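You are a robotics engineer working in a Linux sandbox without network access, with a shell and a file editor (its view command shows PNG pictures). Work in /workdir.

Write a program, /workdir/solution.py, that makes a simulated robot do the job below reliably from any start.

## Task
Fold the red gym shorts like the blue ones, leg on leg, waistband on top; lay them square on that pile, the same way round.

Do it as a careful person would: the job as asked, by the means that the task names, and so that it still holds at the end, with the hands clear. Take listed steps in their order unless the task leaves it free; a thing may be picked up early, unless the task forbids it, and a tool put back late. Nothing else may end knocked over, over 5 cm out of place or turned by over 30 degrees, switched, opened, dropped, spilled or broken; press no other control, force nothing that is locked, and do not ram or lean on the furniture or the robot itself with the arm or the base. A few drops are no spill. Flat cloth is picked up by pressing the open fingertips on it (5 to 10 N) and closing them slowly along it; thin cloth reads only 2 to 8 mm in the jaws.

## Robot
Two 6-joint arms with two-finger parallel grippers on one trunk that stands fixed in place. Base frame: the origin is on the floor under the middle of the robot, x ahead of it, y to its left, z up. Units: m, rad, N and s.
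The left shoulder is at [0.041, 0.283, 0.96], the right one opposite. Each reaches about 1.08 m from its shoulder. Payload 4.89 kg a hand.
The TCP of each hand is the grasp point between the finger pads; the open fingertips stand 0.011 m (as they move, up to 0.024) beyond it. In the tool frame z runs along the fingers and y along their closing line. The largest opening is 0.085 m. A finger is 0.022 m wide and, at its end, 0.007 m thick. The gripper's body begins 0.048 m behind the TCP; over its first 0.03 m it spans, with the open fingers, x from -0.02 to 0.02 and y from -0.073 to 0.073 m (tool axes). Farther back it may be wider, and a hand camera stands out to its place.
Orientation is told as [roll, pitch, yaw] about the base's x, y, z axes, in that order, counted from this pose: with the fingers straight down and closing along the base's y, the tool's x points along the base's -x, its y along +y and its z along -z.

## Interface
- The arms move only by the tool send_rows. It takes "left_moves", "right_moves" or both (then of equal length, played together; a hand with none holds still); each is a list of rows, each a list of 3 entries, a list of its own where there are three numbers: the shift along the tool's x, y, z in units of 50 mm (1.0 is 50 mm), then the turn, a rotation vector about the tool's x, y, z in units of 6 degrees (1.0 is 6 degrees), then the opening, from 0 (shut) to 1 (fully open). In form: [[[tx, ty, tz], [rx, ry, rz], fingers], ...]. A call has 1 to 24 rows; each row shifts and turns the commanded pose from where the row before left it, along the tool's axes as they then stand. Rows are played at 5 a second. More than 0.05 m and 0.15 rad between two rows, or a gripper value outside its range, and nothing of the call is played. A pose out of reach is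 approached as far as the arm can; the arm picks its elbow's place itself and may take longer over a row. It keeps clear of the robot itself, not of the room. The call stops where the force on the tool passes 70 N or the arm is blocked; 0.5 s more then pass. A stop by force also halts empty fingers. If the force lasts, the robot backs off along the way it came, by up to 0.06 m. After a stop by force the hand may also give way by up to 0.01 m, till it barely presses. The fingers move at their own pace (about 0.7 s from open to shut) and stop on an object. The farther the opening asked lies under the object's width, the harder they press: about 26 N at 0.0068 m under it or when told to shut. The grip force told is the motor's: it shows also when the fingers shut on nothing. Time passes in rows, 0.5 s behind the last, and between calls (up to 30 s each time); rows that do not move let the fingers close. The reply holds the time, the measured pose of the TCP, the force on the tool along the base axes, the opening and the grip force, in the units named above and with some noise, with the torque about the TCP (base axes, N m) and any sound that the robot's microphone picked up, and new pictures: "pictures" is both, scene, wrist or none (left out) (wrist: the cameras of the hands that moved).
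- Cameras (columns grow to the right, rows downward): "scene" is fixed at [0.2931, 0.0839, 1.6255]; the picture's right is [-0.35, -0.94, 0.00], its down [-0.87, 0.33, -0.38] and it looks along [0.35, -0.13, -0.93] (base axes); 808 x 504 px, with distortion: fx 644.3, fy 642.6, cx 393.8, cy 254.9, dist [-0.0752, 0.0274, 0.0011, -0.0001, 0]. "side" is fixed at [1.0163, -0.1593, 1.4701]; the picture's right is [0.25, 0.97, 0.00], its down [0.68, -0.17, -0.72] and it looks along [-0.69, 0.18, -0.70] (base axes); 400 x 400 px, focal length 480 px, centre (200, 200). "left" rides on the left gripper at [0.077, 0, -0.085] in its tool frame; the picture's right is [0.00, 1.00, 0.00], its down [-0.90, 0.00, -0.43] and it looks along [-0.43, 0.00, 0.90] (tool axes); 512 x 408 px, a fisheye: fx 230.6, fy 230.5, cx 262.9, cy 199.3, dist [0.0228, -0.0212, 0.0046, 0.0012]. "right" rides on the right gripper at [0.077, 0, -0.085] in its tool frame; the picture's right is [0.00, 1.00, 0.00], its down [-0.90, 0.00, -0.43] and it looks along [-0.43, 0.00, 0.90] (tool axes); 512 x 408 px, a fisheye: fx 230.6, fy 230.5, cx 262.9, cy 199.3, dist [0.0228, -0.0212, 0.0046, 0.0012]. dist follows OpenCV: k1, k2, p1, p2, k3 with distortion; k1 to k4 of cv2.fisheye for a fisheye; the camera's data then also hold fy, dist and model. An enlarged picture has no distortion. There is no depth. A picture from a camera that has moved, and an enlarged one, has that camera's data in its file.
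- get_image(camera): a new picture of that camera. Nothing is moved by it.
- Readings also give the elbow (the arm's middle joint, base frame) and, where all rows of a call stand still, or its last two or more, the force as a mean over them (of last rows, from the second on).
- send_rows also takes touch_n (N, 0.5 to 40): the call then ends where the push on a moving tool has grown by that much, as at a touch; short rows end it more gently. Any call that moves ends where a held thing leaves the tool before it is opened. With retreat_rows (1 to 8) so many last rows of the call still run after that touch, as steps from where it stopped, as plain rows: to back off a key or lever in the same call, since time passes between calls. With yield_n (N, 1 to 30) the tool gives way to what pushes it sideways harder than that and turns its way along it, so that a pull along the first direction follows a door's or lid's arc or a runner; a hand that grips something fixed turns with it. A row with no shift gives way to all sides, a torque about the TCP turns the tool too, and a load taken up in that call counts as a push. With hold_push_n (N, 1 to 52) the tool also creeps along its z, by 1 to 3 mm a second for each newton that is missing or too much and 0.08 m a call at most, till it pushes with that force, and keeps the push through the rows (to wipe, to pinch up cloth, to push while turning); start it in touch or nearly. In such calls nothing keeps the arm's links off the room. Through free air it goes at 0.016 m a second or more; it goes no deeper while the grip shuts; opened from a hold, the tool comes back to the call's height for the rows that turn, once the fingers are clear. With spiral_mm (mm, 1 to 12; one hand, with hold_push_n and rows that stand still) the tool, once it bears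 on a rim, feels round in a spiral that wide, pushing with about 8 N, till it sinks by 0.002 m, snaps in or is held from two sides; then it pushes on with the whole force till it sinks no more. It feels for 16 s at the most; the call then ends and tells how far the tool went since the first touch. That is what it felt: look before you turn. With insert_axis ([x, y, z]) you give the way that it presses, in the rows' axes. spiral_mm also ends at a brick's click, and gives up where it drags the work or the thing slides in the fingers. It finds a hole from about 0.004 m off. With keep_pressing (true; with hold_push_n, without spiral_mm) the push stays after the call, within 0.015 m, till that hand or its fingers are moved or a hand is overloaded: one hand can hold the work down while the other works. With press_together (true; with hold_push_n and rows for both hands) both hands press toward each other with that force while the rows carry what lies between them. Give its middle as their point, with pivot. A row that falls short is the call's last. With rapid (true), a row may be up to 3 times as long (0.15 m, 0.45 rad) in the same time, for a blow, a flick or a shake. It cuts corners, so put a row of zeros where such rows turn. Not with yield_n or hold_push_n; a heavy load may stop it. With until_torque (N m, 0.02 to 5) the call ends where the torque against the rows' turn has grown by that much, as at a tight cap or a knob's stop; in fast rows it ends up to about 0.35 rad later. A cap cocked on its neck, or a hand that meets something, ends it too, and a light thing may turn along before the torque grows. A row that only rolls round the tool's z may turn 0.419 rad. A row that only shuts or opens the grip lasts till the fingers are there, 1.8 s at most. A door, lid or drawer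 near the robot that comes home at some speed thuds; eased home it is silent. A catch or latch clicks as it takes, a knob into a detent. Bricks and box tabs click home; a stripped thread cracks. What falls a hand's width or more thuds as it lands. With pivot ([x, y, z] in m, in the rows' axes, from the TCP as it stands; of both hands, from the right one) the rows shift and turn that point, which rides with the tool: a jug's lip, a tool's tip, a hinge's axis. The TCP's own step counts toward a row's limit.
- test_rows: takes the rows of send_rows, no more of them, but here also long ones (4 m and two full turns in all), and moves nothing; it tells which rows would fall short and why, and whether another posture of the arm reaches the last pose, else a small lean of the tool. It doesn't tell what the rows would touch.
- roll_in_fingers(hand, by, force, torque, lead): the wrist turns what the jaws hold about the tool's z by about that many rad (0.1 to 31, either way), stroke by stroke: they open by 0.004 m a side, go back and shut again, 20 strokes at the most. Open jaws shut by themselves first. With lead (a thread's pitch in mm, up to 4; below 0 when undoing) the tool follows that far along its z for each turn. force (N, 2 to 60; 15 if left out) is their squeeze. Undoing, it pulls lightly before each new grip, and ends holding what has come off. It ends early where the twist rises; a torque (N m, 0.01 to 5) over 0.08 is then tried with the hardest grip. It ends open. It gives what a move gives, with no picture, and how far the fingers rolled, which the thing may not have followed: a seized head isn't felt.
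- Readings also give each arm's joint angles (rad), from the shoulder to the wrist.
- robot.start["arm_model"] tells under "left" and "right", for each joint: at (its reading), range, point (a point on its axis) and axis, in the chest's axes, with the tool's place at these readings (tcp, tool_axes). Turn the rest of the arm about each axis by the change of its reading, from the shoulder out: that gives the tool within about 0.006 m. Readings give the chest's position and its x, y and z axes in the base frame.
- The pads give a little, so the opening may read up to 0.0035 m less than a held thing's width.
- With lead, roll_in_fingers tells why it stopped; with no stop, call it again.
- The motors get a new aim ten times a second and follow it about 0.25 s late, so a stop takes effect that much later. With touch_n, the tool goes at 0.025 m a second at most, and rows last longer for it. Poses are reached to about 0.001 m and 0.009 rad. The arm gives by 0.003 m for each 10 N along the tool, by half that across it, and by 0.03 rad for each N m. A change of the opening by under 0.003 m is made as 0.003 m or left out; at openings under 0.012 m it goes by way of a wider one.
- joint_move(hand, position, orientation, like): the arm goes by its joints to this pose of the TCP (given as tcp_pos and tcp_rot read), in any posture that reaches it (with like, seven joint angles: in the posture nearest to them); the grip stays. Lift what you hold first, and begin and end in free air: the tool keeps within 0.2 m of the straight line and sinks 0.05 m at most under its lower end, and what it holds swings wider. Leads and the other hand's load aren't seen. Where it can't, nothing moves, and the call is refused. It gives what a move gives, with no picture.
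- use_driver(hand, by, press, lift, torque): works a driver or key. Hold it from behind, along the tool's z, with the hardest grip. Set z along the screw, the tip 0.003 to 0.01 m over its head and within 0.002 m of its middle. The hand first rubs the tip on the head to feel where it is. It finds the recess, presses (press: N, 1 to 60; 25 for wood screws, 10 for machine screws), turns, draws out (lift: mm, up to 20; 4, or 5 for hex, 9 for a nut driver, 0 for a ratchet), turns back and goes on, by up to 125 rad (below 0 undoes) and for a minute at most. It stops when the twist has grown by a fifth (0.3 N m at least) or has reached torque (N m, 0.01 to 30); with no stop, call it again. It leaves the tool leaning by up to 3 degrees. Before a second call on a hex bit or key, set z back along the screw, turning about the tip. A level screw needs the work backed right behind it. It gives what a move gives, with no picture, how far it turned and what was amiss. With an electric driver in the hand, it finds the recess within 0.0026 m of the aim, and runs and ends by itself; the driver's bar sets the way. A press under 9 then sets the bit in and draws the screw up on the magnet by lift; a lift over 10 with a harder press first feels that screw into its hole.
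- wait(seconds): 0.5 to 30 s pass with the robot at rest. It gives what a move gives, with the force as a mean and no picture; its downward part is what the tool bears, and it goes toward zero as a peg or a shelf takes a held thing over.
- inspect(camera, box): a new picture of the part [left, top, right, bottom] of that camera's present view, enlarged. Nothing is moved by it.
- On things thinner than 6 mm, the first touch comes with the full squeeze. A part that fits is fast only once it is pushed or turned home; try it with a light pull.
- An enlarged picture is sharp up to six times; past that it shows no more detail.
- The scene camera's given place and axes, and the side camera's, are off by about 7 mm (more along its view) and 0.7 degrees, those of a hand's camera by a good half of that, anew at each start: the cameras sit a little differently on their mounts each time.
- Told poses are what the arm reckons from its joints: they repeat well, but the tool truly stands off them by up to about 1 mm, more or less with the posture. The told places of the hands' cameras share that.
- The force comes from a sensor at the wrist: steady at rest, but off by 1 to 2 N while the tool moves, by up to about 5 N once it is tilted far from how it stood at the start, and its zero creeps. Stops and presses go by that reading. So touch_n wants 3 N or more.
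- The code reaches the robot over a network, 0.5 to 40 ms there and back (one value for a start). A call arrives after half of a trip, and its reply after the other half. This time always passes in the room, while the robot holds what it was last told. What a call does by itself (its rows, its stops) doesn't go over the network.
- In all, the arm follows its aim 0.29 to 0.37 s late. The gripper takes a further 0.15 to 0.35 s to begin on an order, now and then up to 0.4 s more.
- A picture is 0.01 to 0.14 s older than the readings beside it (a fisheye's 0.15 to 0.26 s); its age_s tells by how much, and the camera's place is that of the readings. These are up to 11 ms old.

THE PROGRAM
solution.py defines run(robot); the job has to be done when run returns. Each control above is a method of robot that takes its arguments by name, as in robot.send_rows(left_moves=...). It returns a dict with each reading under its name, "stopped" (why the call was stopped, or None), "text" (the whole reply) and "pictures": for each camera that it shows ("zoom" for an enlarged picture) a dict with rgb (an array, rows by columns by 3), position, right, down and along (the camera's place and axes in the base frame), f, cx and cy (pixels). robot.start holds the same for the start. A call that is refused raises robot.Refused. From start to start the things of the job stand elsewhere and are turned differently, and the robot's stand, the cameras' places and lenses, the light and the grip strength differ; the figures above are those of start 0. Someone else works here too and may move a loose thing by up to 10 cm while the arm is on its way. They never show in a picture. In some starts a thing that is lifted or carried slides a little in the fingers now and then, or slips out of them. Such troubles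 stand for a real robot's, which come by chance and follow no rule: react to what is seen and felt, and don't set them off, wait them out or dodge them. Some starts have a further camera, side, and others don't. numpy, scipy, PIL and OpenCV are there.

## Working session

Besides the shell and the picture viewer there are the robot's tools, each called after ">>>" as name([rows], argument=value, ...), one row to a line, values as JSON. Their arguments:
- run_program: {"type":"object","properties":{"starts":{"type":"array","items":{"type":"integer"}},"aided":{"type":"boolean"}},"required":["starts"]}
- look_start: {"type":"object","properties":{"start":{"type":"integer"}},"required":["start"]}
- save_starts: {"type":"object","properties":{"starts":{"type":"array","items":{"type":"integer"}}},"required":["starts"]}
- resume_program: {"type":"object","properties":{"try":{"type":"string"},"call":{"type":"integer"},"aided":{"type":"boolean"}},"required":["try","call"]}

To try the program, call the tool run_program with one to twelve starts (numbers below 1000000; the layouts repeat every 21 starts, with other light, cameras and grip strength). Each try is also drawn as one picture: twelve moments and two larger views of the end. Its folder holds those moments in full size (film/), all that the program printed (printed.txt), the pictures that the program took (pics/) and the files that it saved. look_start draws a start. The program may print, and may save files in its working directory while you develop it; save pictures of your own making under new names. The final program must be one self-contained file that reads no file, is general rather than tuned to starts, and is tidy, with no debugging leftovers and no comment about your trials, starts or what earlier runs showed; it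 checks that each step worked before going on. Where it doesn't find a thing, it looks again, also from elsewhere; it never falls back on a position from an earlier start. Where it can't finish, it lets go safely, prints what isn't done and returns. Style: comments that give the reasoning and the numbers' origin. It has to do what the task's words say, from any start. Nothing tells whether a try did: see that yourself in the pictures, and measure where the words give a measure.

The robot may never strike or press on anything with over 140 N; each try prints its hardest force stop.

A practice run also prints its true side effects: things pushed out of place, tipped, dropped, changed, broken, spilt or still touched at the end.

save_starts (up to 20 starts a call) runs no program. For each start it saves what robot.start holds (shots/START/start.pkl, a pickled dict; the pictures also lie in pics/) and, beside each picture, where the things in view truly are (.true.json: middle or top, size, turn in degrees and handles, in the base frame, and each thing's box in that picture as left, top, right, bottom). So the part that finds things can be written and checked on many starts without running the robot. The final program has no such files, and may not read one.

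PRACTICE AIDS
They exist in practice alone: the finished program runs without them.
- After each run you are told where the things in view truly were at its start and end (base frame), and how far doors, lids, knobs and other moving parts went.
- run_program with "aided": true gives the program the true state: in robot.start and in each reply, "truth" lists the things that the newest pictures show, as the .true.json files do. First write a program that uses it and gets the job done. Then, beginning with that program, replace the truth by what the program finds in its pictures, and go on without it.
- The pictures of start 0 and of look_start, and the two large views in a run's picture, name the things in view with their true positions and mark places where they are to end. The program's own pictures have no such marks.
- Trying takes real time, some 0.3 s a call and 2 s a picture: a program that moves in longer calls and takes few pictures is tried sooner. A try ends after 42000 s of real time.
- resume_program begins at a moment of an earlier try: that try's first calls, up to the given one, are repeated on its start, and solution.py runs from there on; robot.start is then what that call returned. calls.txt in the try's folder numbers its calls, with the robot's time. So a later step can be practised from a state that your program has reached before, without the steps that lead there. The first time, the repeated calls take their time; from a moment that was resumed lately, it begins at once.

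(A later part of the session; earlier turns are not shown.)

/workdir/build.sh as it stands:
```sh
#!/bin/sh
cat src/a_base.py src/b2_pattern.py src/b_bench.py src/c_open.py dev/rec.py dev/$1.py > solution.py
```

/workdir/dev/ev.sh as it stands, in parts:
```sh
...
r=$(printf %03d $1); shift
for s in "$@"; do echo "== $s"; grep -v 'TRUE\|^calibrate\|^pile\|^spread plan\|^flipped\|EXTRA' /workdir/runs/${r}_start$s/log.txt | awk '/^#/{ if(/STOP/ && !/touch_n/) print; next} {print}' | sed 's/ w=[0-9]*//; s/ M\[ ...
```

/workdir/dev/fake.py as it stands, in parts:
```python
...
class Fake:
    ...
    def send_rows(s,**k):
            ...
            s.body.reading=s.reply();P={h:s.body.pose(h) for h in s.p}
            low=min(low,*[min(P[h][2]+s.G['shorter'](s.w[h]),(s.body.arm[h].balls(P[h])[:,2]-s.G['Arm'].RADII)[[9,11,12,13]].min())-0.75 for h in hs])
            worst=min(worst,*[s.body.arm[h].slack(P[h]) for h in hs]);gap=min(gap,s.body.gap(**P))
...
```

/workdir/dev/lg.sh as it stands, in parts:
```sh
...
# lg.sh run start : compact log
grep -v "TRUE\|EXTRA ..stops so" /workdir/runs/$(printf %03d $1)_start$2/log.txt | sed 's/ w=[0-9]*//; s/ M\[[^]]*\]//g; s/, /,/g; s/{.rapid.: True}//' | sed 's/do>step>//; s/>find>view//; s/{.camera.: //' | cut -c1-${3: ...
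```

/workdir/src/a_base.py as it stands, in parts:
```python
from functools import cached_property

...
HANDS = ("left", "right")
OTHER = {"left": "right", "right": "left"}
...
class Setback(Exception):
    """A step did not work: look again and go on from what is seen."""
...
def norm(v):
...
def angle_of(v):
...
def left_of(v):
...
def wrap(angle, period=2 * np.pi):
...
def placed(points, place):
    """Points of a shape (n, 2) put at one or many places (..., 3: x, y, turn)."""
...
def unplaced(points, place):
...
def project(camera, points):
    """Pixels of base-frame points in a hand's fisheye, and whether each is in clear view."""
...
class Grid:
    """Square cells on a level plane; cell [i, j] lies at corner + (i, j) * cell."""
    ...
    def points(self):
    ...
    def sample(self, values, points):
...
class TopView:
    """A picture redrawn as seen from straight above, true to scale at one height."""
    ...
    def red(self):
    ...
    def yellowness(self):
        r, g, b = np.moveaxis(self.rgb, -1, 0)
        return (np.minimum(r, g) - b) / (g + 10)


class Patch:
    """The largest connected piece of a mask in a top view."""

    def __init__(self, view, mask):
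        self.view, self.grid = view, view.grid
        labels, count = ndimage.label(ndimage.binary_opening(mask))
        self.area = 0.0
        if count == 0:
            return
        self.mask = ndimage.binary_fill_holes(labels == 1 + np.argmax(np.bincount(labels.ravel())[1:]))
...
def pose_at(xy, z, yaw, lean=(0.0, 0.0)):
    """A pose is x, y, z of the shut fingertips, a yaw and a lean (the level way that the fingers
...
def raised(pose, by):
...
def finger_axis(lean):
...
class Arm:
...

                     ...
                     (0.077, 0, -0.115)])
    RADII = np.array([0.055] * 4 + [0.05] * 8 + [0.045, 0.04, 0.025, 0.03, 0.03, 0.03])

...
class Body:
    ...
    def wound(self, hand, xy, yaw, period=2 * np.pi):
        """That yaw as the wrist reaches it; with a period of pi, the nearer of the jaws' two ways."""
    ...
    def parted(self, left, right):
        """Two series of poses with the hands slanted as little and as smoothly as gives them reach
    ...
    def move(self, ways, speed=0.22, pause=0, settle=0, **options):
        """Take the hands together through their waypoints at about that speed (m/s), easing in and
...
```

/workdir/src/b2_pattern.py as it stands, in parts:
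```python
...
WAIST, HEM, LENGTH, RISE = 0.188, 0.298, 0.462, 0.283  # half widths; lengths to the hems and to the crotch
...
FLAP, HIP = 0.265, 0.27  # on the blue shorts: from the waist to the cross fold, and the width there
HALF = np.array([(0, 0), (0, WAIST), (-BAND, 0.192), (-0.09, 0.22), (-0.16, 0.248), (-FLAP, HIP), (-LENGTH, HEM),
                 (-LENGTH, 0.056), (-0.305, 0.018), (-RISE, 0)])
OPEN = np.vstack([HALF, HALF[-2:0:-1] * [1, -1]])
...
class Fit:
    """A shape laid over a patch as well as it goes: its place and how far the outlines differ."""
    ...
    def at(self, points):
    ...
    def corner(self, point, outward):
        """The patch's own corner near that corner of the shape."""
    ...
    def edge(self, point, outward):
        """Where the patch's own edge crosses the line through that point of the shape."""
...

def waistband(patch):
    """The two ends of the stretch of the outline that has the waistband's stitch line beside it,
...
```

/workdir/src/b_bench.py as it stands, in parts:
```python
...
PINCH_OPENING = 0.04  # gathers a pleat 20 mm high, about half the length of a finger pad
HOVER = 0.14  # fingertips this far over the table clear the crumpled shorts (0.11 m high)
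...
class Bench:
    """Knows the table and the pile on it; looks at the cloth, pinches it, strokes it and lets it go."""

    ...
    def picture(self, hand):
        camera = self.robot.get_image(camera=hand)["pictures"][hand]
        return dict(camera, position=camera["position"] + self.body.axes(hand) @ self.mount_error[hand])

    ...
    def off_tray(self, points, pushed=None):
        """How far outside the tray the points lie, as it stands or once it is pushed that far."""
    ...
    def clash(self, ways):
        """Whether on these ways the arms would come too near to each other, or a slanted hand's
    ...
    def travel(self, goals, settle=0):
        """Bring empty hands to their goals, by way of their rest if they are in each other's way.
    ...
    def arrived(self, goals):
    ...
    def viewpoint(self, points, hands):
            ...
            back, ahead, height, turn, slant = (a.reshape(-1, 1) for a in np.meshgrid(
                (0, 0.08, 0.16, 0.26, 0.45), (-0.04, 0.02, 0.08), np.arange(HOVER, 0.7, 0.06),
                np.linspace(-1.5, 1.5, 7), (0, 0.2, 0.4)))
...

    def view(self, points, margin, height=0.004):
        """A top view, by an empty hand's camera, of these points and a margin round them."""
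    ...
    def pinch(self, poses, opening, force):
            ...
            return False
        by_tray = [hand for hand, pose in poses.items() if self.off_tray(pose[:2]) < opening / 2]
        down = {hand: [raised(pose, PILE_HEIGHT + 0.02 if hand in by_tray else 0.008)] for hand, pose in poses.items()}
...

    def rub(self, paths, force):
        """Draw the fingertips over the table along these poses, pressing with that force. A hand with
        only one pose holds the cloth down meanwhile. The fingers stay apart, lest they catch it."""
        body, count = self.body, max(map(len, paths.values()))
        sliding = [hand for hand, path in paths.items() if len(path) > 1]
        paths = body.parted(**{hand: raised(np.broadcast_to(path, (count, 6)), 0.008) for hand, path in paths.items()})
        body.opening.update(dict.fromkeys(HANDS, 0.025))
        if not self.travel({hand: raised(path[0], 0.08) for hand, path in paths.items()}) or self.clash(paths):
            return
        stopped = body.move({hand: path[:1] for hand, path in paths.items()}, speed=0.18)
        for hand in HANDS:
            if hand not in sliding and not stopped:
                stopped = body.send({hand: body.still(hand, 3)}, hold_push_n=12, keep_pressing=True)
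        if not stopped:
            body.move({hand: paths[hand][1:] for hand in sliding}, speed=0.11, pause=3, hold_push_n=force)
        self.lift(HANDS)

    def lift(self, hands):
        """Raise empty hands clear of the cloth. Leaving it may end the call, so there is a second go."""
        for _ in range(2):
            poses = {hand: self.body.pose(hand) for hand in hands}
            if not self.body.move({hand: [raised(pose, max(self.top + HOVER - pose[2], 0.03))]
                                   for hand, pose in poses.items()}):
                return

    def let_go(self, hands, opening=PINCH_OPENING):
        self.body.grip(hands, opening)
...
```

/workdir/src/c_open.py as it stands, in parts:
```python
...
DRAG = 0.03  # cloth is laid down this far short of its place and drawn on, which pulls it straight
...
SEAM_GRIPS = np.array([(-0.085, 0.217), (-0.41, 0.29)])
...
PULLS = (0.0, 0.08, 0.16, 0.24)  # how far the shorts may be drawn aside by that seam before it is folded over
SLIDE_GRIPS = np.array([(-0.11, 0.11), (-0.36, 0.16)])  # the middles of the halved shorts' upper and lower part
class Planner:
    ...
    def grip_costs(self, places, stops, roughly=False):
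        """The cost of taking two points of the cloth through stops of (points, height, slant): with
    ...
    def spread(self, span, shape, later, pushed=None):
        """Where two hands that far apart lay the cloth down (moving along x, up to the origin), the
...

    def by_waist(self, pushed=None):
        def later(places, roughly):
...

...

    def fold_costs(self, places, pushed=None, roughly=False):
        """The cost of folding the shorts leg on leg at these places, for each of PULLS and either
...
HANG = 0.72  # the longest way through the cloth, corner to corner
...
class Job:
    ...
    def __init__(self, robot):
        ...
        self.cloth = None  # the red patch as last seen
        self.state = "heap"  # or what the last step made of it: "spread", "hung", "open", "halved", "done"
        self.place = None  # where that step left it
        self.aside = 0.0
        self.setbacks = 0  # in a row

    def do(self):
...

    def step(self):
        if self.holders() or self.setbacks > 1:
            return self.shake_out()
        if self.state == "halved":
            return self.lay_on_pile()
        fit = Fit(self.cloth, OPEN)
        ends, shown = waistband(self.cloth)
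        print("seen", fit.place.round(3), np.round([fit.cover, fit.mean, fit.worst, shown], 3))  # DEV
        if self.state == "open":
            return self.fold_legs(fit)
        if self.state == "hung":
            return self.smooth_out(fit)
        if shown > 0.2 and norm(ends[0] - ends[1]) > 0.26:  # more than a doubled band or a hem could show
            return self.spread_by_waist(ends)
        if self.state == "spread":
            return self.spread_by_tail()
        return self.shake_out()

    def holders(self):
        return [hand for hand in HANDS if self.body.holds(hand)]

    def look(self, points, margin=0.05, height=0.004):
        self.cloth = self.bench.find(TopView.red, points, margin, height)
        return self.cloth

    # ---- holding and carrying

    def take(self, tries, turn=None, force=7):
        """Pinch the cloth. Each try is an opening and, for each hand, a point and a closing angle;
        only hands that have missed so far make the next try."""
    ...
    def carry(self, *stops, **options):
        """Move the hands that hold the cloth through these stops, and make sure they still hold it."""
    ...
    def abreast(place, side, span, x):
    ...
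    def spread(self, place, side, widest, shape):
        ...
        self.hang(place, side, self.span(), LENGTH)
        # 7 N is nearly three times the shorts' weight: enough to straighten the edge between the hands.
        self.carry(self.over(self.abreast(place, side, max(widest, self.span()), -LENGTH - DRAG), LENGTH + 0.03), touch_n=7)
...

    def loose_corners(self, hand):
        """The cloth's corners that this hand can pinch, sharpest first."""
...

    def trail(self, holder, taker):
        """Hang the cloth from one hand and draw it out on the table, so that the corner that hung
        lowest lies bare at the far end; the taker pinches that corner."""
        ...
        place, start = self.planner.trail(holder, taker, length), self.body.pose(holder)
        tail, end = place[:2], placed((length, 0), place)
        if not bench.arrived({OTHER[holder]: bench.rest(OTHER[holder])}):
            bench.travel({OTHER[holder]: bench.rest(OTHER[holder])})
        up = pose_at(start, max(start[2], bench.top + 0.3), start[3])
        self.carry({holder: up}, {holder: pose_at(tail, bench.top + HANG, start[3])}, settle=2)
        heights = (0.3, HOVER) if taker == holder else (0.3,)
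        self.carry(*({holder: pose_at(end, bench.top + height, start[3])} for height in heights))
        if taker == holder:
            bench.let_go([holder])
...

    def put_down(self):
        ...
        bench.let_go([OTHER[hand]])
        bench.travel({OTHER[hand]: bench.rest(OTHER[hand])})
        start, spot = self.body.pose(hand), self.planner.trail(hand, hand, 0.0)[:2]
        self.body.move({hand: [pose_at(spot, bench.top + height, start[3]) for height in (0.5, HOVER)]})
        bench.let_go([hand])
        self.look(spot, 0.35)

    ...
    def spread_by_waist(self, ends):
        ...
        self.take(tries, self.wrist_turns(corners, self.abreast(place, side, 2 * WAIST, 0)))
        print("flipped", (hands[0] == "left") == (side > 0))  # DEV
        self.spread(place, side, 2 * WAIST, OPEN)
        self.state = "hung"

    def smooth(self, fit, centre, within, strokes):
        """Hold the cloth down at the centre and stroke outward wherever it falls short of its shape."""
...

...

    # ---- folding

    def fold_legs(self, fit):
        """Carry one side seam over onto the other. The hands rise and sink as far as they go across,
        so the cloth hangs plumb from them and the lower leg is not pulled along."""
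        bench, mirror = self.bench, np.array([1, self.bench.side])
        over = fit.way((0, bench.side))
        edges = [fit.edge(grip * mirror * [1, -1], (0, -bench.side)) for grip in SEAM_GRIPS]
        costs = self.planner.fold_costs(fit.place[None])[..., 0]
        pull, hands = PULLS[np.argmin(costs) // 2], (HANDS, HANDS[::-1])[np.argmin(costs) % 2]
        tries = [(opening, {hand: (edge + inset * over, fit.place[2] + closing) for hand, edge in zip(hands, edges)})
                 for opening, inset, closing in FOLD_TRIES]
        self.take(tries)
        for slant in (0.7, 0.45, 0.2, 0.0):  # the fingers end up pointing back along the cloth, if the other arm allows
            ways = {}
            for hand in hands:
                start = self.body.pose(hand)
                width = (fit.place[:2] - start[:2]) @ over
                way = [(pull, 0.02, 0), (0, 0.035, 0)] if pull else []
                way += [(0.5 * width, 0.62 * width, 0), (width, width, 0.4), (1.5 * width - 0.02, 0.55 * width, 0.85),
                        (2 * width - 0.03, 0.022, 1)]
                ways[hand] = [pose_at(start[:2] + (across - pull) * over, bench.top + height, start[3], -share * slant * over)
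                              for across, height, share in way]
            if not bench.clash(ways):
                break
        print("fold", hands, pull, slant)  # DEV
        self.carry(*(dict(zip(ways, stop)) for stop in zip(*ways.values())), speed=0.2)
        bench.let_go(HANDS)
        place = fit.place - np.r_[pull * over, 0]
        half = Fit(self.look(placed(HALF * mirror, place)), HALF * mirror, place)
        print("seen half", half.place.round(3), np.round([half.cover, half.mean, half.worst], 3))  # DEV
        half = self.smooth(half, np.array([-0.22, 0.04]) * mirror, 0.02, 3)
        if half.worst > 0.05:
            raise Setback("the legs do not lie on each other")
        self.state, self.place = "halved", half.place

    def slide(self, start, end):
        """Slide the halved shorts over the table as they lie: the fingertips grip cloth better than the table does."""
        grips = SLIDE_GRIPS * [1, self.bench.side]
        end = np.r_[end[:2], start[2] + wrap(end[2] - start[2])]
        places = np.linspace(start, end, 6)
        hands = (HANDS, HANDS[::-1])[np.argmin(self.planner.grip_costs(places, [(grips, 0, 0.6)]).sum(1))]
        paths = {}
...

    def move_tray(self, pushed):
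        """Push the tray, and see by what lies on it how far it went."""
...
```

```bash
cd /workdir && sed -i 's/RADII = np.array(\[0.055\] \* 4 + \[0.05\] \* 8 + \[0.045, 0.04, 0.025, 0.03, 0.03, 0.03\])/RADII = np.array([0.085] * 4 + [0.05] * 8 + [0.045, 0.045, 0.025, 0.03, 0.03, 0.03])/' src/a_base.py && sed -i 's/\[\[9,11,12,13\]\]/[[13,15,16,17]]/' dev/fake.py && python dev/t3b.py | grep gaps; cat dev/band.py; cat dev/fitsheet.py | head -30
```

```text
bad gaps [-0.044 -0.023 -0.007  0.003  0.007  0.011  0.016  0.027]
ok gaps [-0.106 -0.033 -0.006  0.01   0.079]
import sys,os,glob,pickle
exec(open('/workdir/src/a_base.py').read()+open('/workdir/src/b2_pattern.py').read())
ims=[];S=224
for f in sorted(glob.glob(f'/workdir/runs/{int(sys.argv[1]):03d}_*/my/[0-9]*.pkl')):
    d=pickle.load(open(f,'rb'))
    if 'spread>look' not in d['stack']: continue
    cam=list(d['pictures'].values())[0]
    v=TopView(cam,Grid(cam['position'][:2],0.7,0.002),0.754);p=Patch(v,v.red())
    ends,shown=waistband(p);fit=Fit(p,OPEN)
    g=Grid(p.middle,0.38,0.76/S);im=TopView(cam,g,0.754).rgb.astype(np.uint8)[::-1,::-1,::-1].copy()
    px=lambda q:tuple(map(int,(S-1-(q-g.corner)/g.cell)[::-1].round()))
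    if ends is not None: cv2.line(im,px(ends[0]),px(ends[1]),(0,255,0) if shown>0.1 else (255,0,0),1)
    cv2.putText(im,f"{f.split('start')[1].split('/')[0]}#{f[-7:-4]} s{shown:.2f} c{fit.cover:.2f} m{fit.mean*1000:.0f}",(2,12),0,0.4,(0,0,0),1);ims.append(im)
while len(ims)%8: ims.append(ims[0]*0)
cv2.imwrite('/workdir/pics/a.png',np.vstack([np.hstack(ims[k:k+8]) for k in range(0,len(ims),8)]))
# fitsheet.py shape size cols run:start:call ...  pictures redrawn in the fitted shape's frame, contrast raised
import sys,os,glob,pickle
exec(open('/workdir/src/a_base.py').read()+open('/workdir/src/b2_pattern.py').read())
def draw(f,shape,S,h=0.754,guess=None,ME=None,note=''):
    d=pickle.load(open(f,'rb'));cam=list(d['pictures'].values())[0]
    v=TopView(cam,Grid(cam['position'][:2],0.7,0.002),h);p=Patch(v,v.red());fit=Fit(p,shape,guess)
    lo,hi=shape.min(0)-0.04,shape.max(0)+0.04;cell=(hi-lo).max()/S;g=Grid((lo+hi)/2,(hi-lo)/2,cell)
    u,w,_=project(cam,np.dstack([fit.at(g.points().reshape(-1,2)).reshape(g.shape+(2,)),np.full(g.shape,h)]))
    im=cv2.remap(cam['rgb'].astype(np.float32),u.astype(np.float32),w.astype(np.float32),2)
    m=np.median(v.rgb[...,0][p.mask]);im=np.clip(im*(200/m)*np.clip(im[...,:1]/m,0,1.1)**2,0,255).astype(np.uint8)[::-1,::-1,::-1].copy()
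    px=lambda q:(np.array(g.shape)-1-(q-g.corner)/cell)[...,::-1].round().astype(np.int32)
    cv2.polylines(im,[px(shape)],True,(255,255,0),1)
    for t in d['truth'] or []:
        if t['name'].startswith('red'):
            for q in t['own_corners']+[t['neck']]: cv2.circle(im,tuple(map(int,px(unplaced(q[:2],fit.place)))),2+int((q[2]-h+0.004)*200),(255,255,255),1)
    cv2.putText(im,f"{f.split('start')[1].split('/')[0]}#{f[-7:-4]} c{fit.cover:.2f} m{fit.mean*1000:.0f} w{fit.worst*1000:.0f}"+note,(2,12),0,0.4,(0,0,0),1);return im
def save(ims,C):
    H=max(i.shape[0] for i in ims);W=max(i.shape[1] for i in ims);ims=[np.pad(i,((0,H-i.shape[0]),(0,W-i.shape[1]),(0,0))) for i in ims]
    while len(ims)%C: ims.append(ims[0]*0)
    cv2.imwrite('/workdir/pics/a.png',np.vstack([np.hstack(ims[k:k+C]) for k in range(0,len(ims),C)]))
if __name__=='__main__':
    save([draw('/workdir/runs/%03d_start%d/my/%03d.pkl'%tuple(map(int,a.split(':'))),eval(sys.argv[1]),int(sys.argv[2])) for a in sys.argv[4:]],int(sys.argv[3]))
```

```bash
cd /workdir && cat > dev/spreads.py <<'E'
# spreads.py run [word]: every picture after a spread, in the frame of the spread (hands at the top)
import sys,os,glob,pickle,re
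exec(open('/workdir/src/a_base.py').read()+open('/workdir/src/b2_pattern.py').read())
def load(run,want=lambda st:'by_waist' not in st.split('>spread>')[0].split('>')[-1]):
    out=[]
    for d in sorted(glob.glob(f'/workdir/runs/{run:03d}_start*'),key=lambda d:int(d.split('start')[1])):
        place=None;new=True
        for l in open(d+'/log.txt'):
            if l.startswith('spread plan'): place=np.array(l.split('[')[1].split(']')[0].split(),float);new=True
            if l.startswith('span'): span=float(l.split()[1])
            if ' get_image ' in l and 'spread>look' in l and want(l.split()[2]):
                n=int(l[1:].split()[0]);r=pickle.load(open(f'{d}/my/{n:03d}.pkl','rb'));cam=list(r['pictures'].values())[0]
                v=TopView(cam,Grid(placed((-0.25,0),place),0.55,0.002),0.754);p=Patch(v,v.red())
                T=[t for t in r['truth'] or [] if t['name'].startswith('red')]
                if not new: out.pop()
                new=False;out.append(dict(name=d.split('start')[1]+'#%d'%n,cam=cam,patch=p,place=place,span=span,T=T[0] if T else None))
    return out
def draw(r,S,marks=(),text=''):
    g=Grid((-0.2,0),(0.29,0.39),0.78/S)
    u,w,_=project(r['cam'],np.dstack([placed(g.points().reshape(-1,2),r['place']).reshape(g.shape+(2,)),np.full(g.shape,0.754)]))
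    im=cv2.remap(r['cam']['rgb'],u.astype(np.float32),w.astype(np.float32),1)[::-1,::-1,::-1].copy()
    px=lambda q:tuple(map(int,(np.array(g.shape)-1-(unplaced(q[:2],r['place'])-g.corner)/g.cell)[::-1].round()))
    if r['T']:
        for k,q in enumerate(r['T']['own_corners']+[r['T']['neck']]): cv2.circle(im,px(q),3,[(0,200,0),(0,200,0),(255,0,0),(255,0,0),(255,255,255)][k],-1)
    for a,b,c in marks: cv2.line(im,px(a),px(b),c,1)
    cv2.putText(im,f"{r['name']} {r['span']:.2f} "+text,(2,11),0,0.38,(0,0,0),1);return im
def save(ims,C):
    while len(ims)%C: ims.append(ims[0]*0)
    cv2.imwrite('/tmp/a.png',np.vstack([np.hstack(ims[k:k+C]) for k in range(0,len(ims),C)]))
if __name__=='__main__':
    R=load(int(sys.argv[1])) if len(sys.argv)<3 else load(int(sys.argv[1]),lambda st:sys.argv[2] in st)
    ims=[]
    for r in R:
        ends,shown=waistband(r['patch'])
        ims.append(draw(r,270,[(*ends,(0,255,255))] if shown>0.15 else [],f"s{shown:.2f} a{r['patch'].area:.3f}"))
    save(ims,7)
E
python dev/spreads.py 17
```

```text
(no output)
```

View /tmp/a.png

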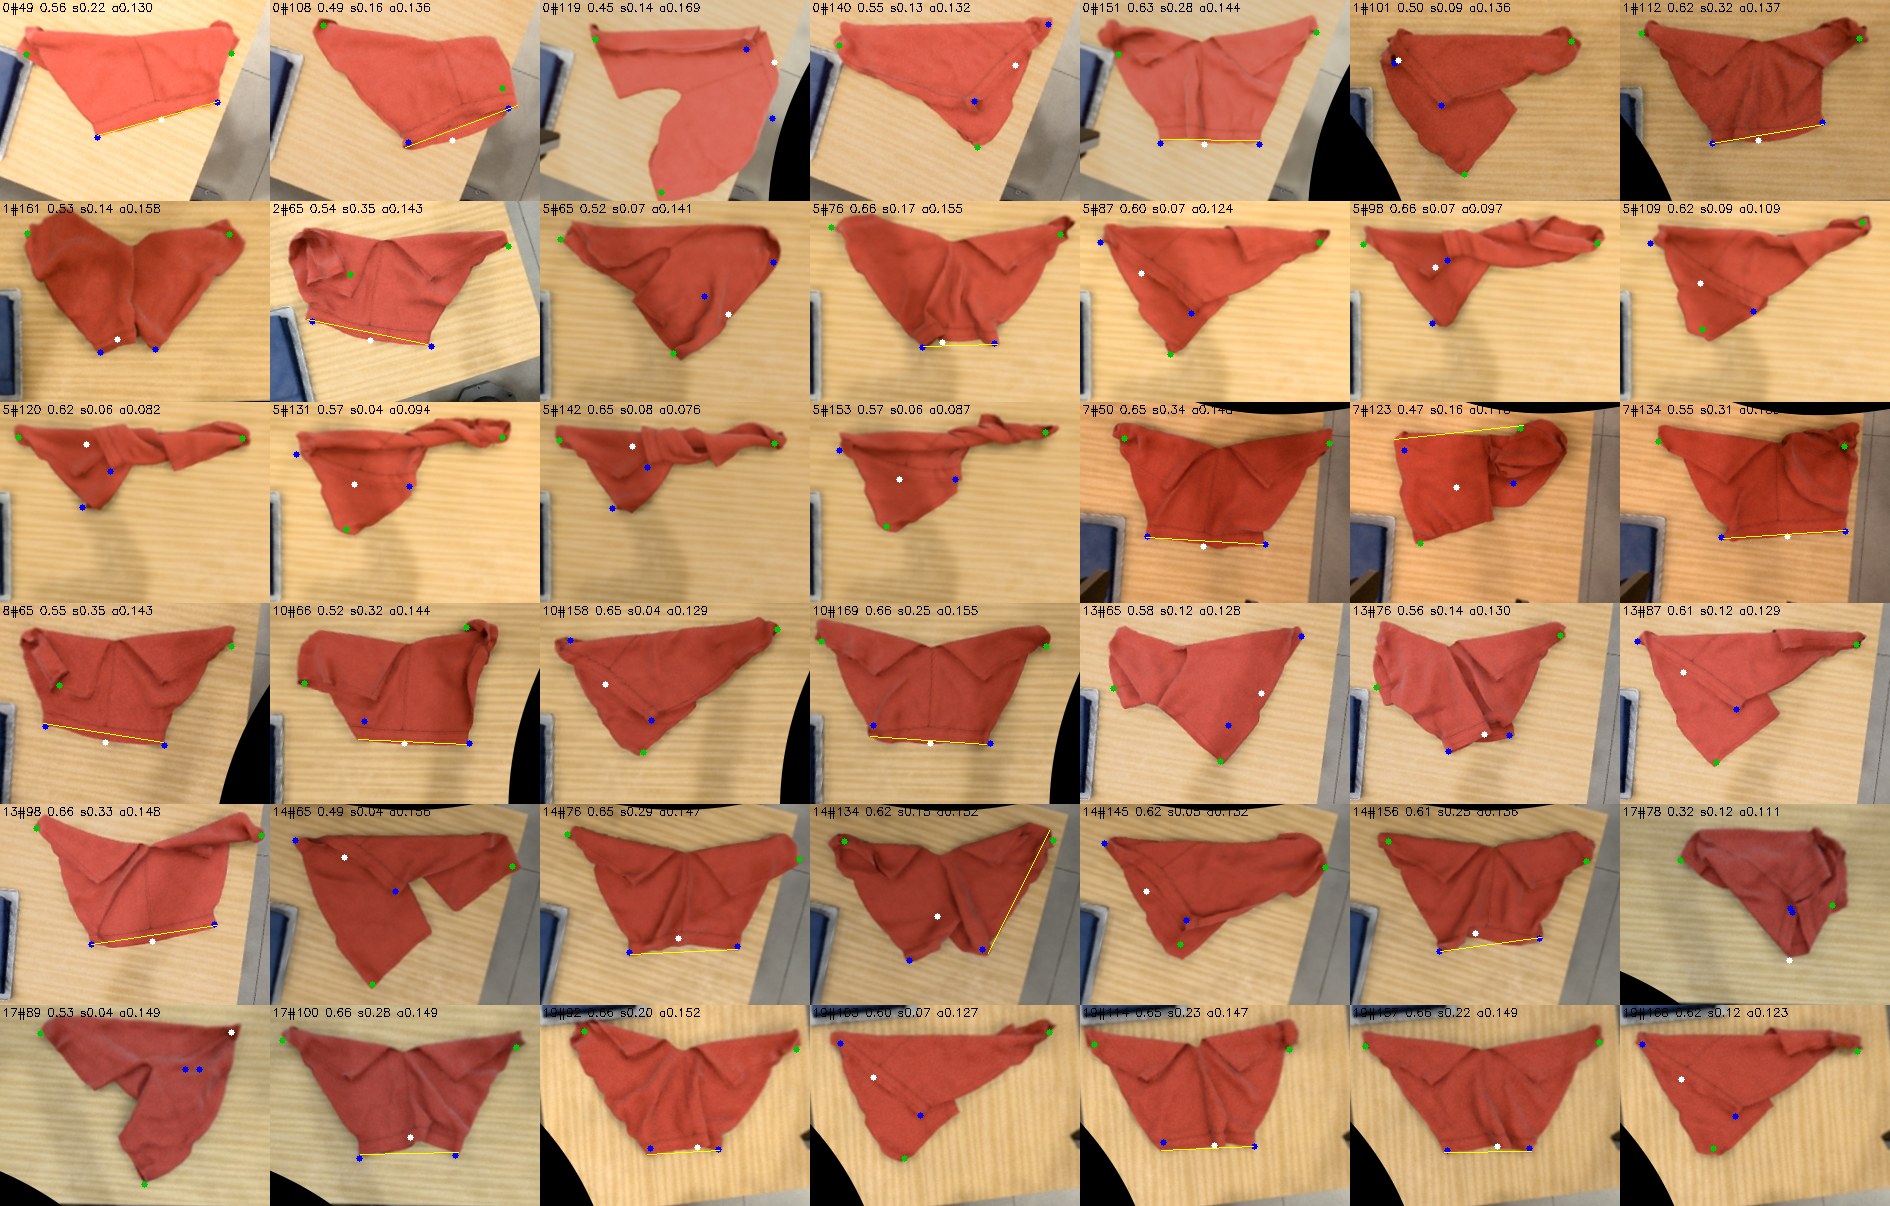

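```bash
cd /workdir && cat > dev/opens.py <<'E'
import sys
sys.path.insert(0,'/workdir/dev')
from spreads import *
ims=[]
for r in load(int(sys.argv[1]),lambda st:'by_waist>spread>' in st):
    f=Fit(r['patch'],OPEN);P=f.at(OPEN)
    ims.append(draw(r,int(sys.argv[2]),[(a,b,(255,255,0)) for a,b in zip(P,np.roll(P,1,0))],f"c{f.cover:.2f} m{f.mean*1e3:.0f} w{f.worst*1e3:.0f}"))
save(ims,int(sys.argv[3]))
E
python dev/opens.py 17 400 4
```

```text
(no output)
```

View /tmp/a.png

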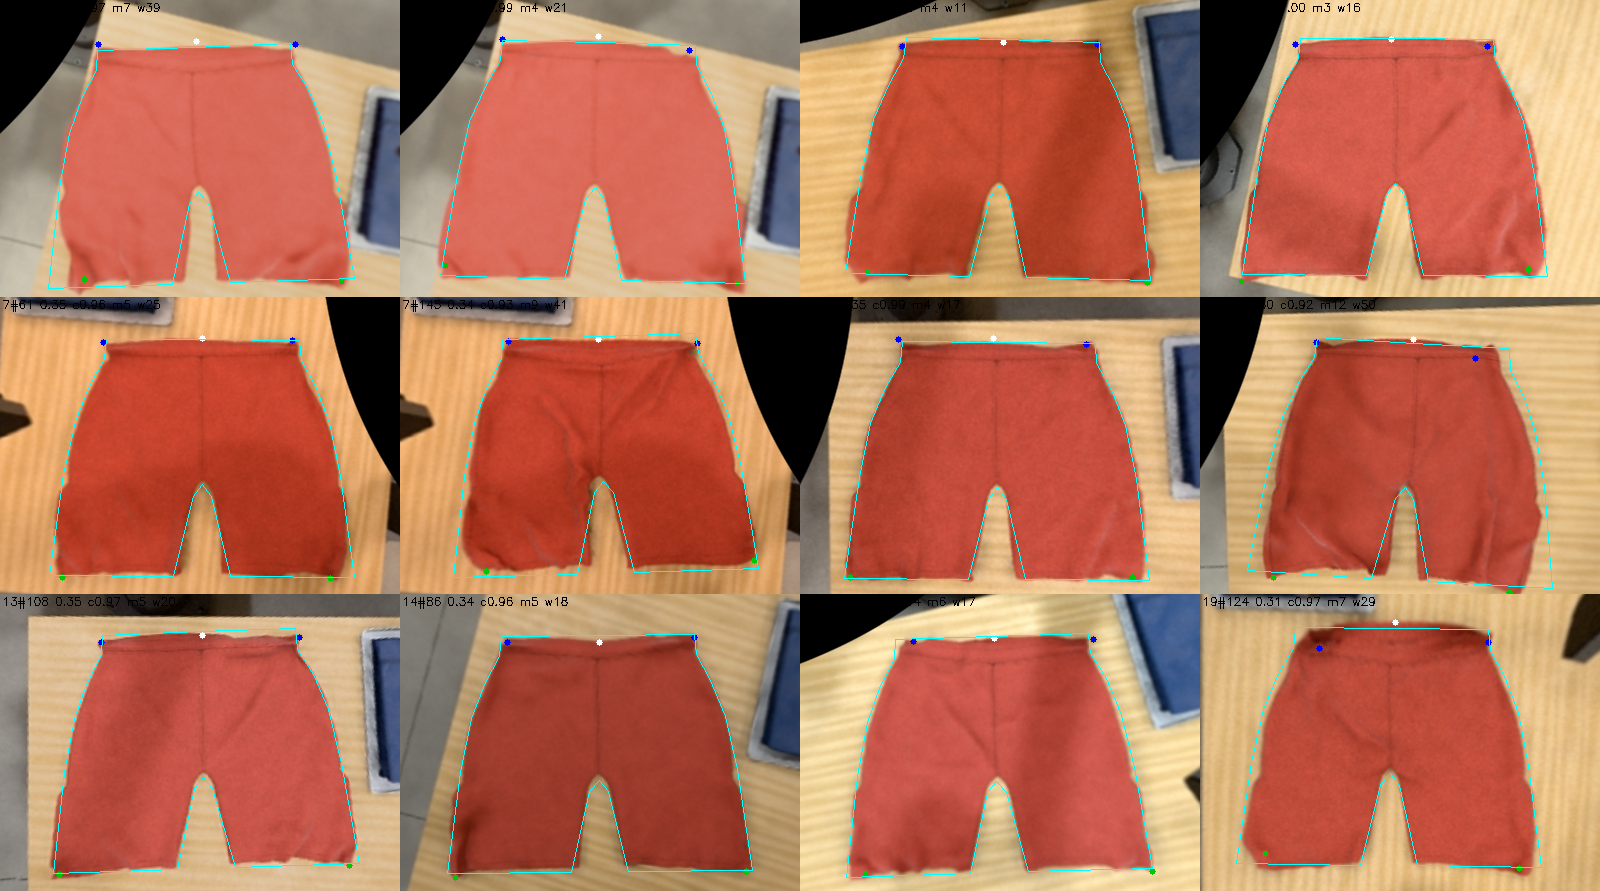

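```bash
cd /workdir && cp -r src src_v2 && python - <<'E'
def sub(path,old,new):
    s=open(path).read(); assert s.count(old)==1,(path,s.count(old),old[:60]); open(path,'w').write(s.replace(old,new))
def between(path,a,b,new):
    s=open(path).read(); i=s.index(a); j=s.index(b,i) if b else len(s); open(path,'w').write(s[:i]+new+s[j:])
A,P,B,C='src/a_base.py','src/b2_pattern.py','src/b_bench.py','src/c_open.py'
sub(A,'''        return (np.minimum(r, g) - b) / (g + 10)
''','''        return (np.minimum(r, g) - b) / (g + 10)

    def overhang(self, point, outward):
        """How far beyond this point the red cloth ends, or None if that edge is not in view."""
        steps = np.arange(-0.06, 0.07, 0.001)
        strip = point + steps[:, None, None] * outward + np.linspace(-0.015, 0.015, 5)[:, None] * left_of(outward)
        seen = self.grid.sample(self.clear, strip).min(1) > 0.99
        red = self.grid.sample(self.red(), strip[seen]).mean(1)
        if len(red) < 20 or red[0] < 0.9 or red[-1] > 0.1:
            return None
        return steps[seen][0] + 0.001 * red.sum()
''')
open(P,'a').write('''

def trailing_waist(patch, place):
    """The waist's corners in shorts that were laid down by two points (moving along the place's x),
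    if these were the legs: then the crotch makes a notch in the edge between them. Else None."""
    own = unplaced(patch.outline, place)
    across = np.arange(own[:, 1].min(), own[:, 1].max(), 0.01)
    held = np.array([own[np.abs(own[:, 1] - y) < 0.01, 0].max() for y in across])
    notch = np.minimum(np.maximum.accumulate(held), np.maximum.accumulate(held[::-1])[::-1]) - held
    corners = [np.argmax(own @ (-1, 0.6 * side)) for side in (1, -1)]
    slope, width = np.abs(own[corners[0]] - own[corners[1]])
    # The notch is 0.03 to 0.08 m deep. The waist may hang in pleats, at less than half its width.
    if notch[np.abs(across) < 0.1].max(initial=0) > 0.022 and 0.13 < width < 2 * WAIST + 0.03 and slope < 0.45 * width:
        return patch.outline[corners]
    return None
''')
sub(B,"np.arange(HOVER, 0.7, 0.06)","np.arange(0.26, 0.7, 0.06)")
sub(B,"looks at the cloth, pinches it, strokes it and lets it go","looks at the cloth, pinches it, slides it and lets it go")
sub(B,"if self.off_tray(pose[:2]) < opening / 2]","if self.off_tray(pose[:2]) < opening / 2 + 0.01]")
between(B,"    def rub(self","    def let_go(",'''    def rub(self, paths, force):
        """Draw both hands' fingertips over the table along these poses, pressing with that force. The
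        fingers stay apart, lest they catch the cloth. Tells whether the arms could do it."""
        body = self.body
        paths = body.parted(**{hand: raised(np.array(path), 0.008) for hand, path in paths.items()})
        body.opening.update(dict.fromkeys(HANDS, 0.025))
        if not self.travel({hand: raised(path[0], HOVER) for hand, path in paths.items()}) or self.clash(paths):
            return False
        stopped = (body.move({hand: path[:1] for hand, path in paths.items()}, speed=0.18)
                   or body.move({hand: path[1:] for hand, path in paths.items()}, speed=0.11, pause=3, hold_push_n=force))
        self.lift(HANDS)
        return not stopped

    def lift(self, hands):
        """Raise empty hands clear of the cloth: first along their fingers, which would else turn up
        what still lies on them. Leaving the cloth may end the call, so there is a second go."""
        for _ in range(2):
            ways = {}
            for hand in hands:
                pose = self.body.pose(hand)
                pose[:3] -= 0.05 * finger_axis(1.2 * pose[4:])
                ways[hand] = [pose, raised(pose, max(self.top + HOVER - pose[2], 0.005))]
            if not self.body.move(ways):
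                return

''')
E
python - <<'E'
import sys
sys.path.insert(0,'/workdir/dev')
from spreads import *
for run in (17,):
  for r in load(run):
    e=trailing_waist(r['patch'],r['place']);ends,shown=waistband(r['patch']);W=np.array(r['T']['own_corners'])[2:,:2]
    err=lambda e:min(norm(e-W).max(),norm(e[::-1]-W).max()).round(3)
    band=shown>0.2 and norm(ends[0]-ends[1])>0.26
    print(r['name'],'area %.3f'%r['patch'].area,'HH' if unplaced(W,r['place'])[:,0].max()<-0.18 else '--','notch',None if e is None else (float(err(e)),float(norm(e[0]-e[1]).round(2))),'band',band and err(ends),'same order' if band and e is not None and norm(e-ends).max()<0.05 else '')
E
```

```text
0#49 area 0.130 HH notch (0.005, 0.36) band 0.005 same order
0#108 area 0.136 HH notch None band False 
0#119 area 0.169 -- notch None band False 
0#140 area 0.132 -- notch None band False 
0#151 area 0.144 HH notch (0.011, 0.28) band 0.011 same order
1#101 area 0.136 -- notch None band False 
1#112 area 0.137 HH notch (0.006, 0.32) band 0.004 same order
1#161 area 0.158 HH notch (0.009, 0.17) band False 
2#65 area 0.143 HH notch (0.016, 0.35) band 0.016 same order
5#65 area 0.141 -- notch None band False 
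5#76 area 0.155 HH notch (0.01, 0.22) band False 
5#87 area 0.124 -- notch None band False 
5#98 area 0.097 -- notch None band False 
5#109 area 0.109 -- notch None band False 
5#120 area 0.082 -- notch None band False 
5#131 area 0.094 -- notch None band False 
5#142 area 0.076 -- notch None band False 
5#153 area 0.087 -- notch None band False 
7#50 area 0.148 HH notch (0.007, 0.33) band 0.006 same order
7#123 area 0.116 -- notch None band False 
7#134 area 0.139 HH notch (0.006, 0.35) band 0.006 same order
8#65 area 0.143 HH notch (0.008, 0.34) band 0.011 same order
10#66 area 0.144 HH notch (0.053, 0.31) band 0.053 same order
10#158 area 0.129 -- notch None band False 
10#169 area 0.155 HH notch (0.032, 0.33) band 0.031 same order
13#65 area 0.128 -- notch None band False 
13#76 area 0.130 HH notch (0.009, 0.19) band False 
13#87 area 0.129 -- notch None band False 
13#98 area 0.148 HH notch (0.007, 0.36) band 0.007 same order
14#65 area 0.156 -- notch None band False 
14#76 area 0.147 HH notch (0.009, 0.31) band 0.009 same order
14#134 area 0.152 HH notch (0.02, 0.23) band False 
14#145 area 0.132 -- notch None band False 
14#156 area 0.136 HH notch (0.006, 0.29) band 0.008 same order
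17#78 area 0.111 HH notch None band False 
17#89 area 0.149 -- notch None band False 
17#100 area 0.149 HH notch (0.013, 0.28) band 0.013 same order
19#92 area 0.152 HH notch (0.021, 0.21) band False 
19#103 area 0.127 -- notch None band False 
19#114 area 0.147 HH notch (0.024, 0.27) band 0.025 same order
19#157 area 0.149 HH notch (0.012, 0.25) band False 
19#168 area 0.123 -- notch None band False 
```

```bash
cd /workdir && cat > dev/ed.py <<'E'
def sub(path,old,new):
    s=open(path).read(); assert s.count(old)==1,(path,s.count(old),old[:60]); open(path,'w').write(s.replace(old,new))
def between(path,a,b,new):
    s=open(path).read(); i=s.index(a); j=s.index(b,i) if b else len(s); open(path,'w').write(s[:i]+new+s[j:])
A,P,B,C=('/workdir/src/'+n for n in ('a_base.py','b2_pattern.py','b_bench.py','c_open.py'))
E
python - <<'E'
exec(open('/workdir/dev/ed.py').read())
between(P,"def waistband(","def trailing_waist(","")
sub(C,'''        self.state = "heap"  # or what the last step made of it: "spread", "hung", "open", "halved", "done"
        self.place = None  # where that step left it
        self.aside = 0.0
        self.setbacks = 0  # in a row
''','''        self.state = "heap"  # or what the last step made of it: "spread", "open", "halved", "done"
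        self.place = None  # where that step left it
        self.taut = 0.0  # how far apart the hands got when they last pulled it taut
        self.aside = 0.0  # how far the tray is to be pushed while the shorts are opened
        self.setbacks = 0  # in a row
        self.count = Counter()  # how often a step has been done
''')
between(C,"    def step(self):","    def holders(",'''    def step(self):
        if self.holders() or self.state == "heap":
            return self.shake_out()
        if self.state == "halved":
            return self.lay_on_pile()
        fit = Fit(self.cloth, OPEN)
        print("seen", fit.place.round(3), np.round([fit.cover, fit.mean, fit.worst], 3))  # DEV
        if fit.mean < 0.02:  # open shorts differ from their cut by 4 to 12 mm on average, doubled ones by 30 or more
            return self.go_on_from_open(fit)
        # Spread by two corners they cover over half their area; less means that a leg is twisted.
        if self.state != "spread" or fit.cover < 0.52:
            return self.shake_out()
        waist = trailing_waist(self.cloth, self.place)
        if waist is not None:
            return self.spread_by_waist(waist)
        self.count["tail"] += 1
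        return self.spread_by_tail() if self.count["tail"] % 4 else self.shake_out()

    def go_on_from_open(self, fit):
        """Fold the shorts if they lie smooth. Else hang them again: by the legs if a corner of the
        waist is tucked in, and by the waist for any other flaw. A flaw that outlasts this is put up with."""
        allowance = 0.008 * max(self.count["waist"] - 1, 0)
        if self.state == "open" and self.taut < 2 * WAIST - 0.045 - 2 * allowance:
            return self.spread_by_corners(*(fit.corner((-LENGTH, y * HEM), (-1, y)) for y in (1, -1)))
        if self.state != "open" or fit.worst > 0.028 + allowance:
            return self.spread_by_waist([fit.corner((0, y * WAIST), (1, 0.7 * y)) for y in (-1, 1)])
        return self.fold_legs(fit)

''')
sub(A,"from functools import cached_property","from collections import Counter\nfrom functools import cached_property")
between(C,"        # 7 N is nearly three","    def loose_corners",'''        # 5 N is twice the shorts' weight: enough to straighten the edge between the hands.
        self.carry(self.over(self.abreast(place, side, max(widest, self.span()), -LENGTH - DRAG), LENGTH + 0.03), touch_n=5)
        self.taut = self.span()
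        print("span", self.span().round(3))  # DEV
        self.lay(place, side, self.taut - 0.004, LENGTH)
        self.look(placed(shape, place))
        self.place = place

''')
sub(C,'''        heights = (0.3, HOVER) if taker == holder else (0.3,)
        self.carry(*({holder: pose_at(end, bench.top + height, start[3])} for height in heights))
''','''        # From a corner the shorts hang nearly HANG long, but from any other point as little as half of that.
        way = ((0.15, 0.36), (length, 0.09)) if taker == holder else ((length, 0.3),)
        self.carry(*({holder: pose_at(placed((x, 0), place), bench.top + height, start[3])} for x, height in way))
''')
sub(C,'''        tail, end = place[:2], placed((length, 0), place)
        if not bench.arrived({OTHER[holder]: bench.rest(OTHER[holder])}):
            bench.travel({OTHER[holder]: bench.rest(OTHER[holder])})
        up = pose_at(start, max(start[2], bench.top + 0.3), start[3])
        self.carry({holder: up}, {holder: pose_at(tail, bench.top + HANG, start[3])}, settle=2)
''','''        self.carry(*({holder: pose} for pose in self.way_up(holder, place[:2])), settle=2)
''')
sub(C,'''    def trail(self, holder, taker):
        """Hang''','''    def way_up(self, hand, spot):
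        """Clears the way for one hand and returns it: up first, so that nothing is dragged, then over that spot."""
        bench, start, rest = self.bench, self.body.pose(hand), {OTHER[hand]: self.bench.rest(OTHER[hand])}
        if not bench.arrived(rest):
            bench.travel(rest)
        return [pose_at(start, max(start[2], bench.top + 0.4), start[3]), pose_at(spot, bench.top + HANG, start[3])]

    def trail(self, holder, taker):
        """Hang''')
between(C,"        bench.travel({OTHER[hand]: bench.rest(OTHER[hand])})\n        start, spot","        bench.let_go([hand])\n        self.look(spot",'''        spot = self.planner.trail(hand, hand, 0.0)[:2]
        way = self.way_up(hand, spot)
        self.body.move({hand: way}, settle=4)
        self.body.move({hand: [raised(way[-1], HOVER - HANG)]})
''')
sub(C,'''        print("flipped", (hands[0] == "left") == (side > 0))  # DEV
        self.spread(place, side, 2 * WAIST, OPEN)
        self.state = "hung"
''','''        self.spread(place, side, 2 * WAIST, OPEN)
        self.state = "open"
        self.count["waist"] += 1
''')
between(C,"    def smooth(self","    # ---- folding","")
between(C,"    def fold_legs(","    def move_tray(",'''    def fold_legs(self, fit):
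        """Carry one side seam over onto the other. The hands rise and sink as far as they go across,
        so the cloth hangs plumb from them; at the top they look where the lower leg now lies."""
        bench, mirror = self.bench, np.array([1, self.bench.side])
        over, up = fit.way((0, bench.side)), fit.way((1, 0))
        edges = [fit.edge(grip * mirror * [1, -1], (0, -bench.side)) for grip in SEAM_GRIPS]
        costs = self.planner.fold_costs(fit.place[None])[..., 0]
        pull, hands = PULLS[np.argmin(costs) // 2], (HANDS, HANDS[::-1])[np.argmin(costs) % 2]
        # With one finger outside the seam, about 0.03 m of the cloth's edge stand up in the jaws, unpleated.
        self.take([(PINCH_OPENING, {hand: (edge + inset * over, angle_of(over)) for hand, edge in zip(hands, edges)})
                   for inset in (0.012, 0.022)])
        place = fit.place - np.r_[pull * over, 0]
        starts = np.array([self.body.pose(hand) for hand in hands])
        widths = (fit.place[:2] - starts[:, :2]) @ over

        def stop(across, heights, slant=0.0, shifts=0.0):
            points = starts[:, :2] + np.outer(across - pull, over) + shifts
            return {hand: pose_at(point, bench.top + height, start[3], -slant * over)
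                    for hand, point, height, start in zip(hands, points, heights, starts)}

        drawn = [stop(np.full(2, pull), (0.02, 0.02)), stop(np.zeros(2), (0.035, 0.035))] if pull else []
        self.carry(*drawn, stop(0.5 * widths, 0.62 * widths), stop(widths, widths), speed=0.2, settle=1)
        shifts = self.lower_leg(fit, place, hands) - 0.018 * over  # that edge falls forward when it is let go
        for slant in (0.7, 0.45, 0.2, 0.0):  # the fingers end up pointing back along the cloth, if the other arm allows
            stops = [stop(1.5 * widths, 0.55 * widths, 0.8 * slant, shifts), stop(2 * widths, (0.025, 0.025), slant, shifts)]
            if not bench.clash({hand: [stop[hand] for stop in stops] for hand in HANDS}):
                break
        print("fold", hands, pull, slant, (shifts @ np.stack([up, over], 1)).round(3).tolist())  # DEV
        self.carry(*stops, speed=0.2)
        bench.let_go(HANDS)
        half = Fit(self.look(placed(HALF * mirror, place), height=0.008), HALF * mirror, place)
        print("seen half", half.place.round(3), np.round([half.cover, half.mean, half.worst], 3))  # DEV
        self.count["legs"] += 1
        if half.worst > 0.025 + 0.005 * self.count["legs"]:
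            raise Setback("the legs do not lie on each other")
        self.state, self.place = "halved", half.place

    def lower_leg(self, fit, place, hands):
        """How far the spots for the two hands on the lower leg lie from where the cut has them at that place."""
        bench, mirror = self.bench, np.array([1, self.bench.side])
        over, up, band = fit.way((0, bench.side)), fit.way((1, 0)), np.array([0, WAIST - 0.05]) * mirror
        grid = Grid(placed((-LENGTH / 2, bench.side * HIP), place), 0.35, 0.002)
        views = [TopView(bench.picture(hand), grid, bench.top + 0.004) for hand in hands]

        def overhang(views, point, outward):
            return next((far for far in (view.overhang(point, outward) for view in views) if far is not None), 0.0)

        across = [overhang(views[::order], placed(grip * mirror, place), over) for order, grip in zip((1, -1), SEAM_GRIPS)]
        lengthwise = overhang(views, placed(band, place), up) - overhang([self.cloth.view], fit.at(band * [1, -1]), up)
        return np.outer(across, over) + lengthwise * up

    def slide(self, start, end):
        """Slide the halved shorts over the table as they lie: the fingertips grip cloth better than the table does."""
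        shape, grips = HALF * [1, self.bench.side], SLIDE_GRIPS * [1, self.bench.side]
        end = np.r_[end[:2], start[2] + wrap(end[2] - start[2])]
        places = np.linspace(start, end, 6)
        hands = (HANDS, HANDS[::-1])[np.argmin(self.planner.grip_costs(places, [(grips, 0, 0.6)]).sum(1))]
        paths = {}
        for hand, grip in zip(hands, grips):
            yaw = self.body.wound(hand, placed(grip, places[3]), places[3, 2], np.pi) - places[3, 2]
            paths[hand] = [pose_at(placed(grip, place), self.bench.top, yaw + place[2]) for place in places]
        self.state = "heap"
        if not self.bench.rub(paths, 5):
            raise Setback("the halved shorts could not be slid")
        half = Fit(self.look(placed(shape, end), height=0.008), shape, end)
        print("slid", half.place.round(3), np.round([half.cover, half.mean, half.worst], 3))  # DEV
        if half.worst > 0.035 + 0.005 * self.count["legs"]:
            raise Setback("sliding has rumpled the halved shorts")
        self.state, self.place = "halved", half.place

''')
between(C,"\n\nFOLD_TRIES",None,"")
E
cat dev/plans.py
```

```text
import sys,os,time;sys.path.insert(0,'/workdir/dev')
from fake import Fake
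os.makedirs('/tmp/fk',exist_ok=True);os.chdir('/tmp/fk')
exec(open('/workdir/solution.py').read())
ims=[];pr=print;print=lambda *a,**k:None
L=list(map(int,sys.argv[1:])) or (0,1,2,3,5,6,7,8,9,14,17,19)
for i in L:
    f=Fake(i,globals());j=Job(f);b=j.bench;h=b.survey();b.look_at_pile();P=j.planner
    aside=P.tray_aside(h);place,side,c=P.by_waist(aside);st=P.tray_stops();lay=P.tray_for_laying(0.0)
    pr(i,b.side,b.pile.round(2),'stops',st.min(),st.max(),'aside',aside,'lay',lay,P.cross_hands(),place.round(2),round(c,4))
    im=np.zeros(b.map.shape+(3,),np.uint8);im[b.table>0]=(140,190,220)
    im=cv2.resize(im,None,fx=1.6,fy=1.6)
    px=lambda P:((np.asarray(P)-b.map.corner)/b.map.cell*1.6)[...,::-1].round().astype(np.int32)
    pl=lambda P,c:cv2.polylines(im,[px(P)],True,c)
    pl(placed(OPEN,place),(0,0,255));pl(placed(HALF*[1,b.side],place),(0,0,100));pl(placed(FOLDED*[1,b.side],b.pile),(255,0,0));pl(f.m['table'],(200,200,200));pl(h.outline,(100,100,255))
    for p,c in ((0,(60,60,60)),(aside,(160,0,160))): pl(placed(TRAY*[(1,1),(1,-1),(-1,-1),(-1,1)],np.r_[b.tray_middle(p),b.pile[2]]),c)
    for h in HANDS: cv2.circle(im,tuple(map(int,px(b.arm[h].foot[:2]))),int(1.02/0.005),(0,255,0));cv2.circle(im,tuple(map(int,px(b.arm[h].foot[:2]))),int(.93/0.005),(0,128,0))
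    im=im[::-1,::-1][:,40:-40].copy();cv2.putText(im,str(i),(5,15),0,.5,(255,255,255));ims.append(im)
while len(ims)%3: ims.append(ims[0]*0)
cv2.imwrite('/workdir/pics/a.png',np.vstack([np.hstack(ims[k:k+3]) for k in range(0,len(ims),3)]))
```

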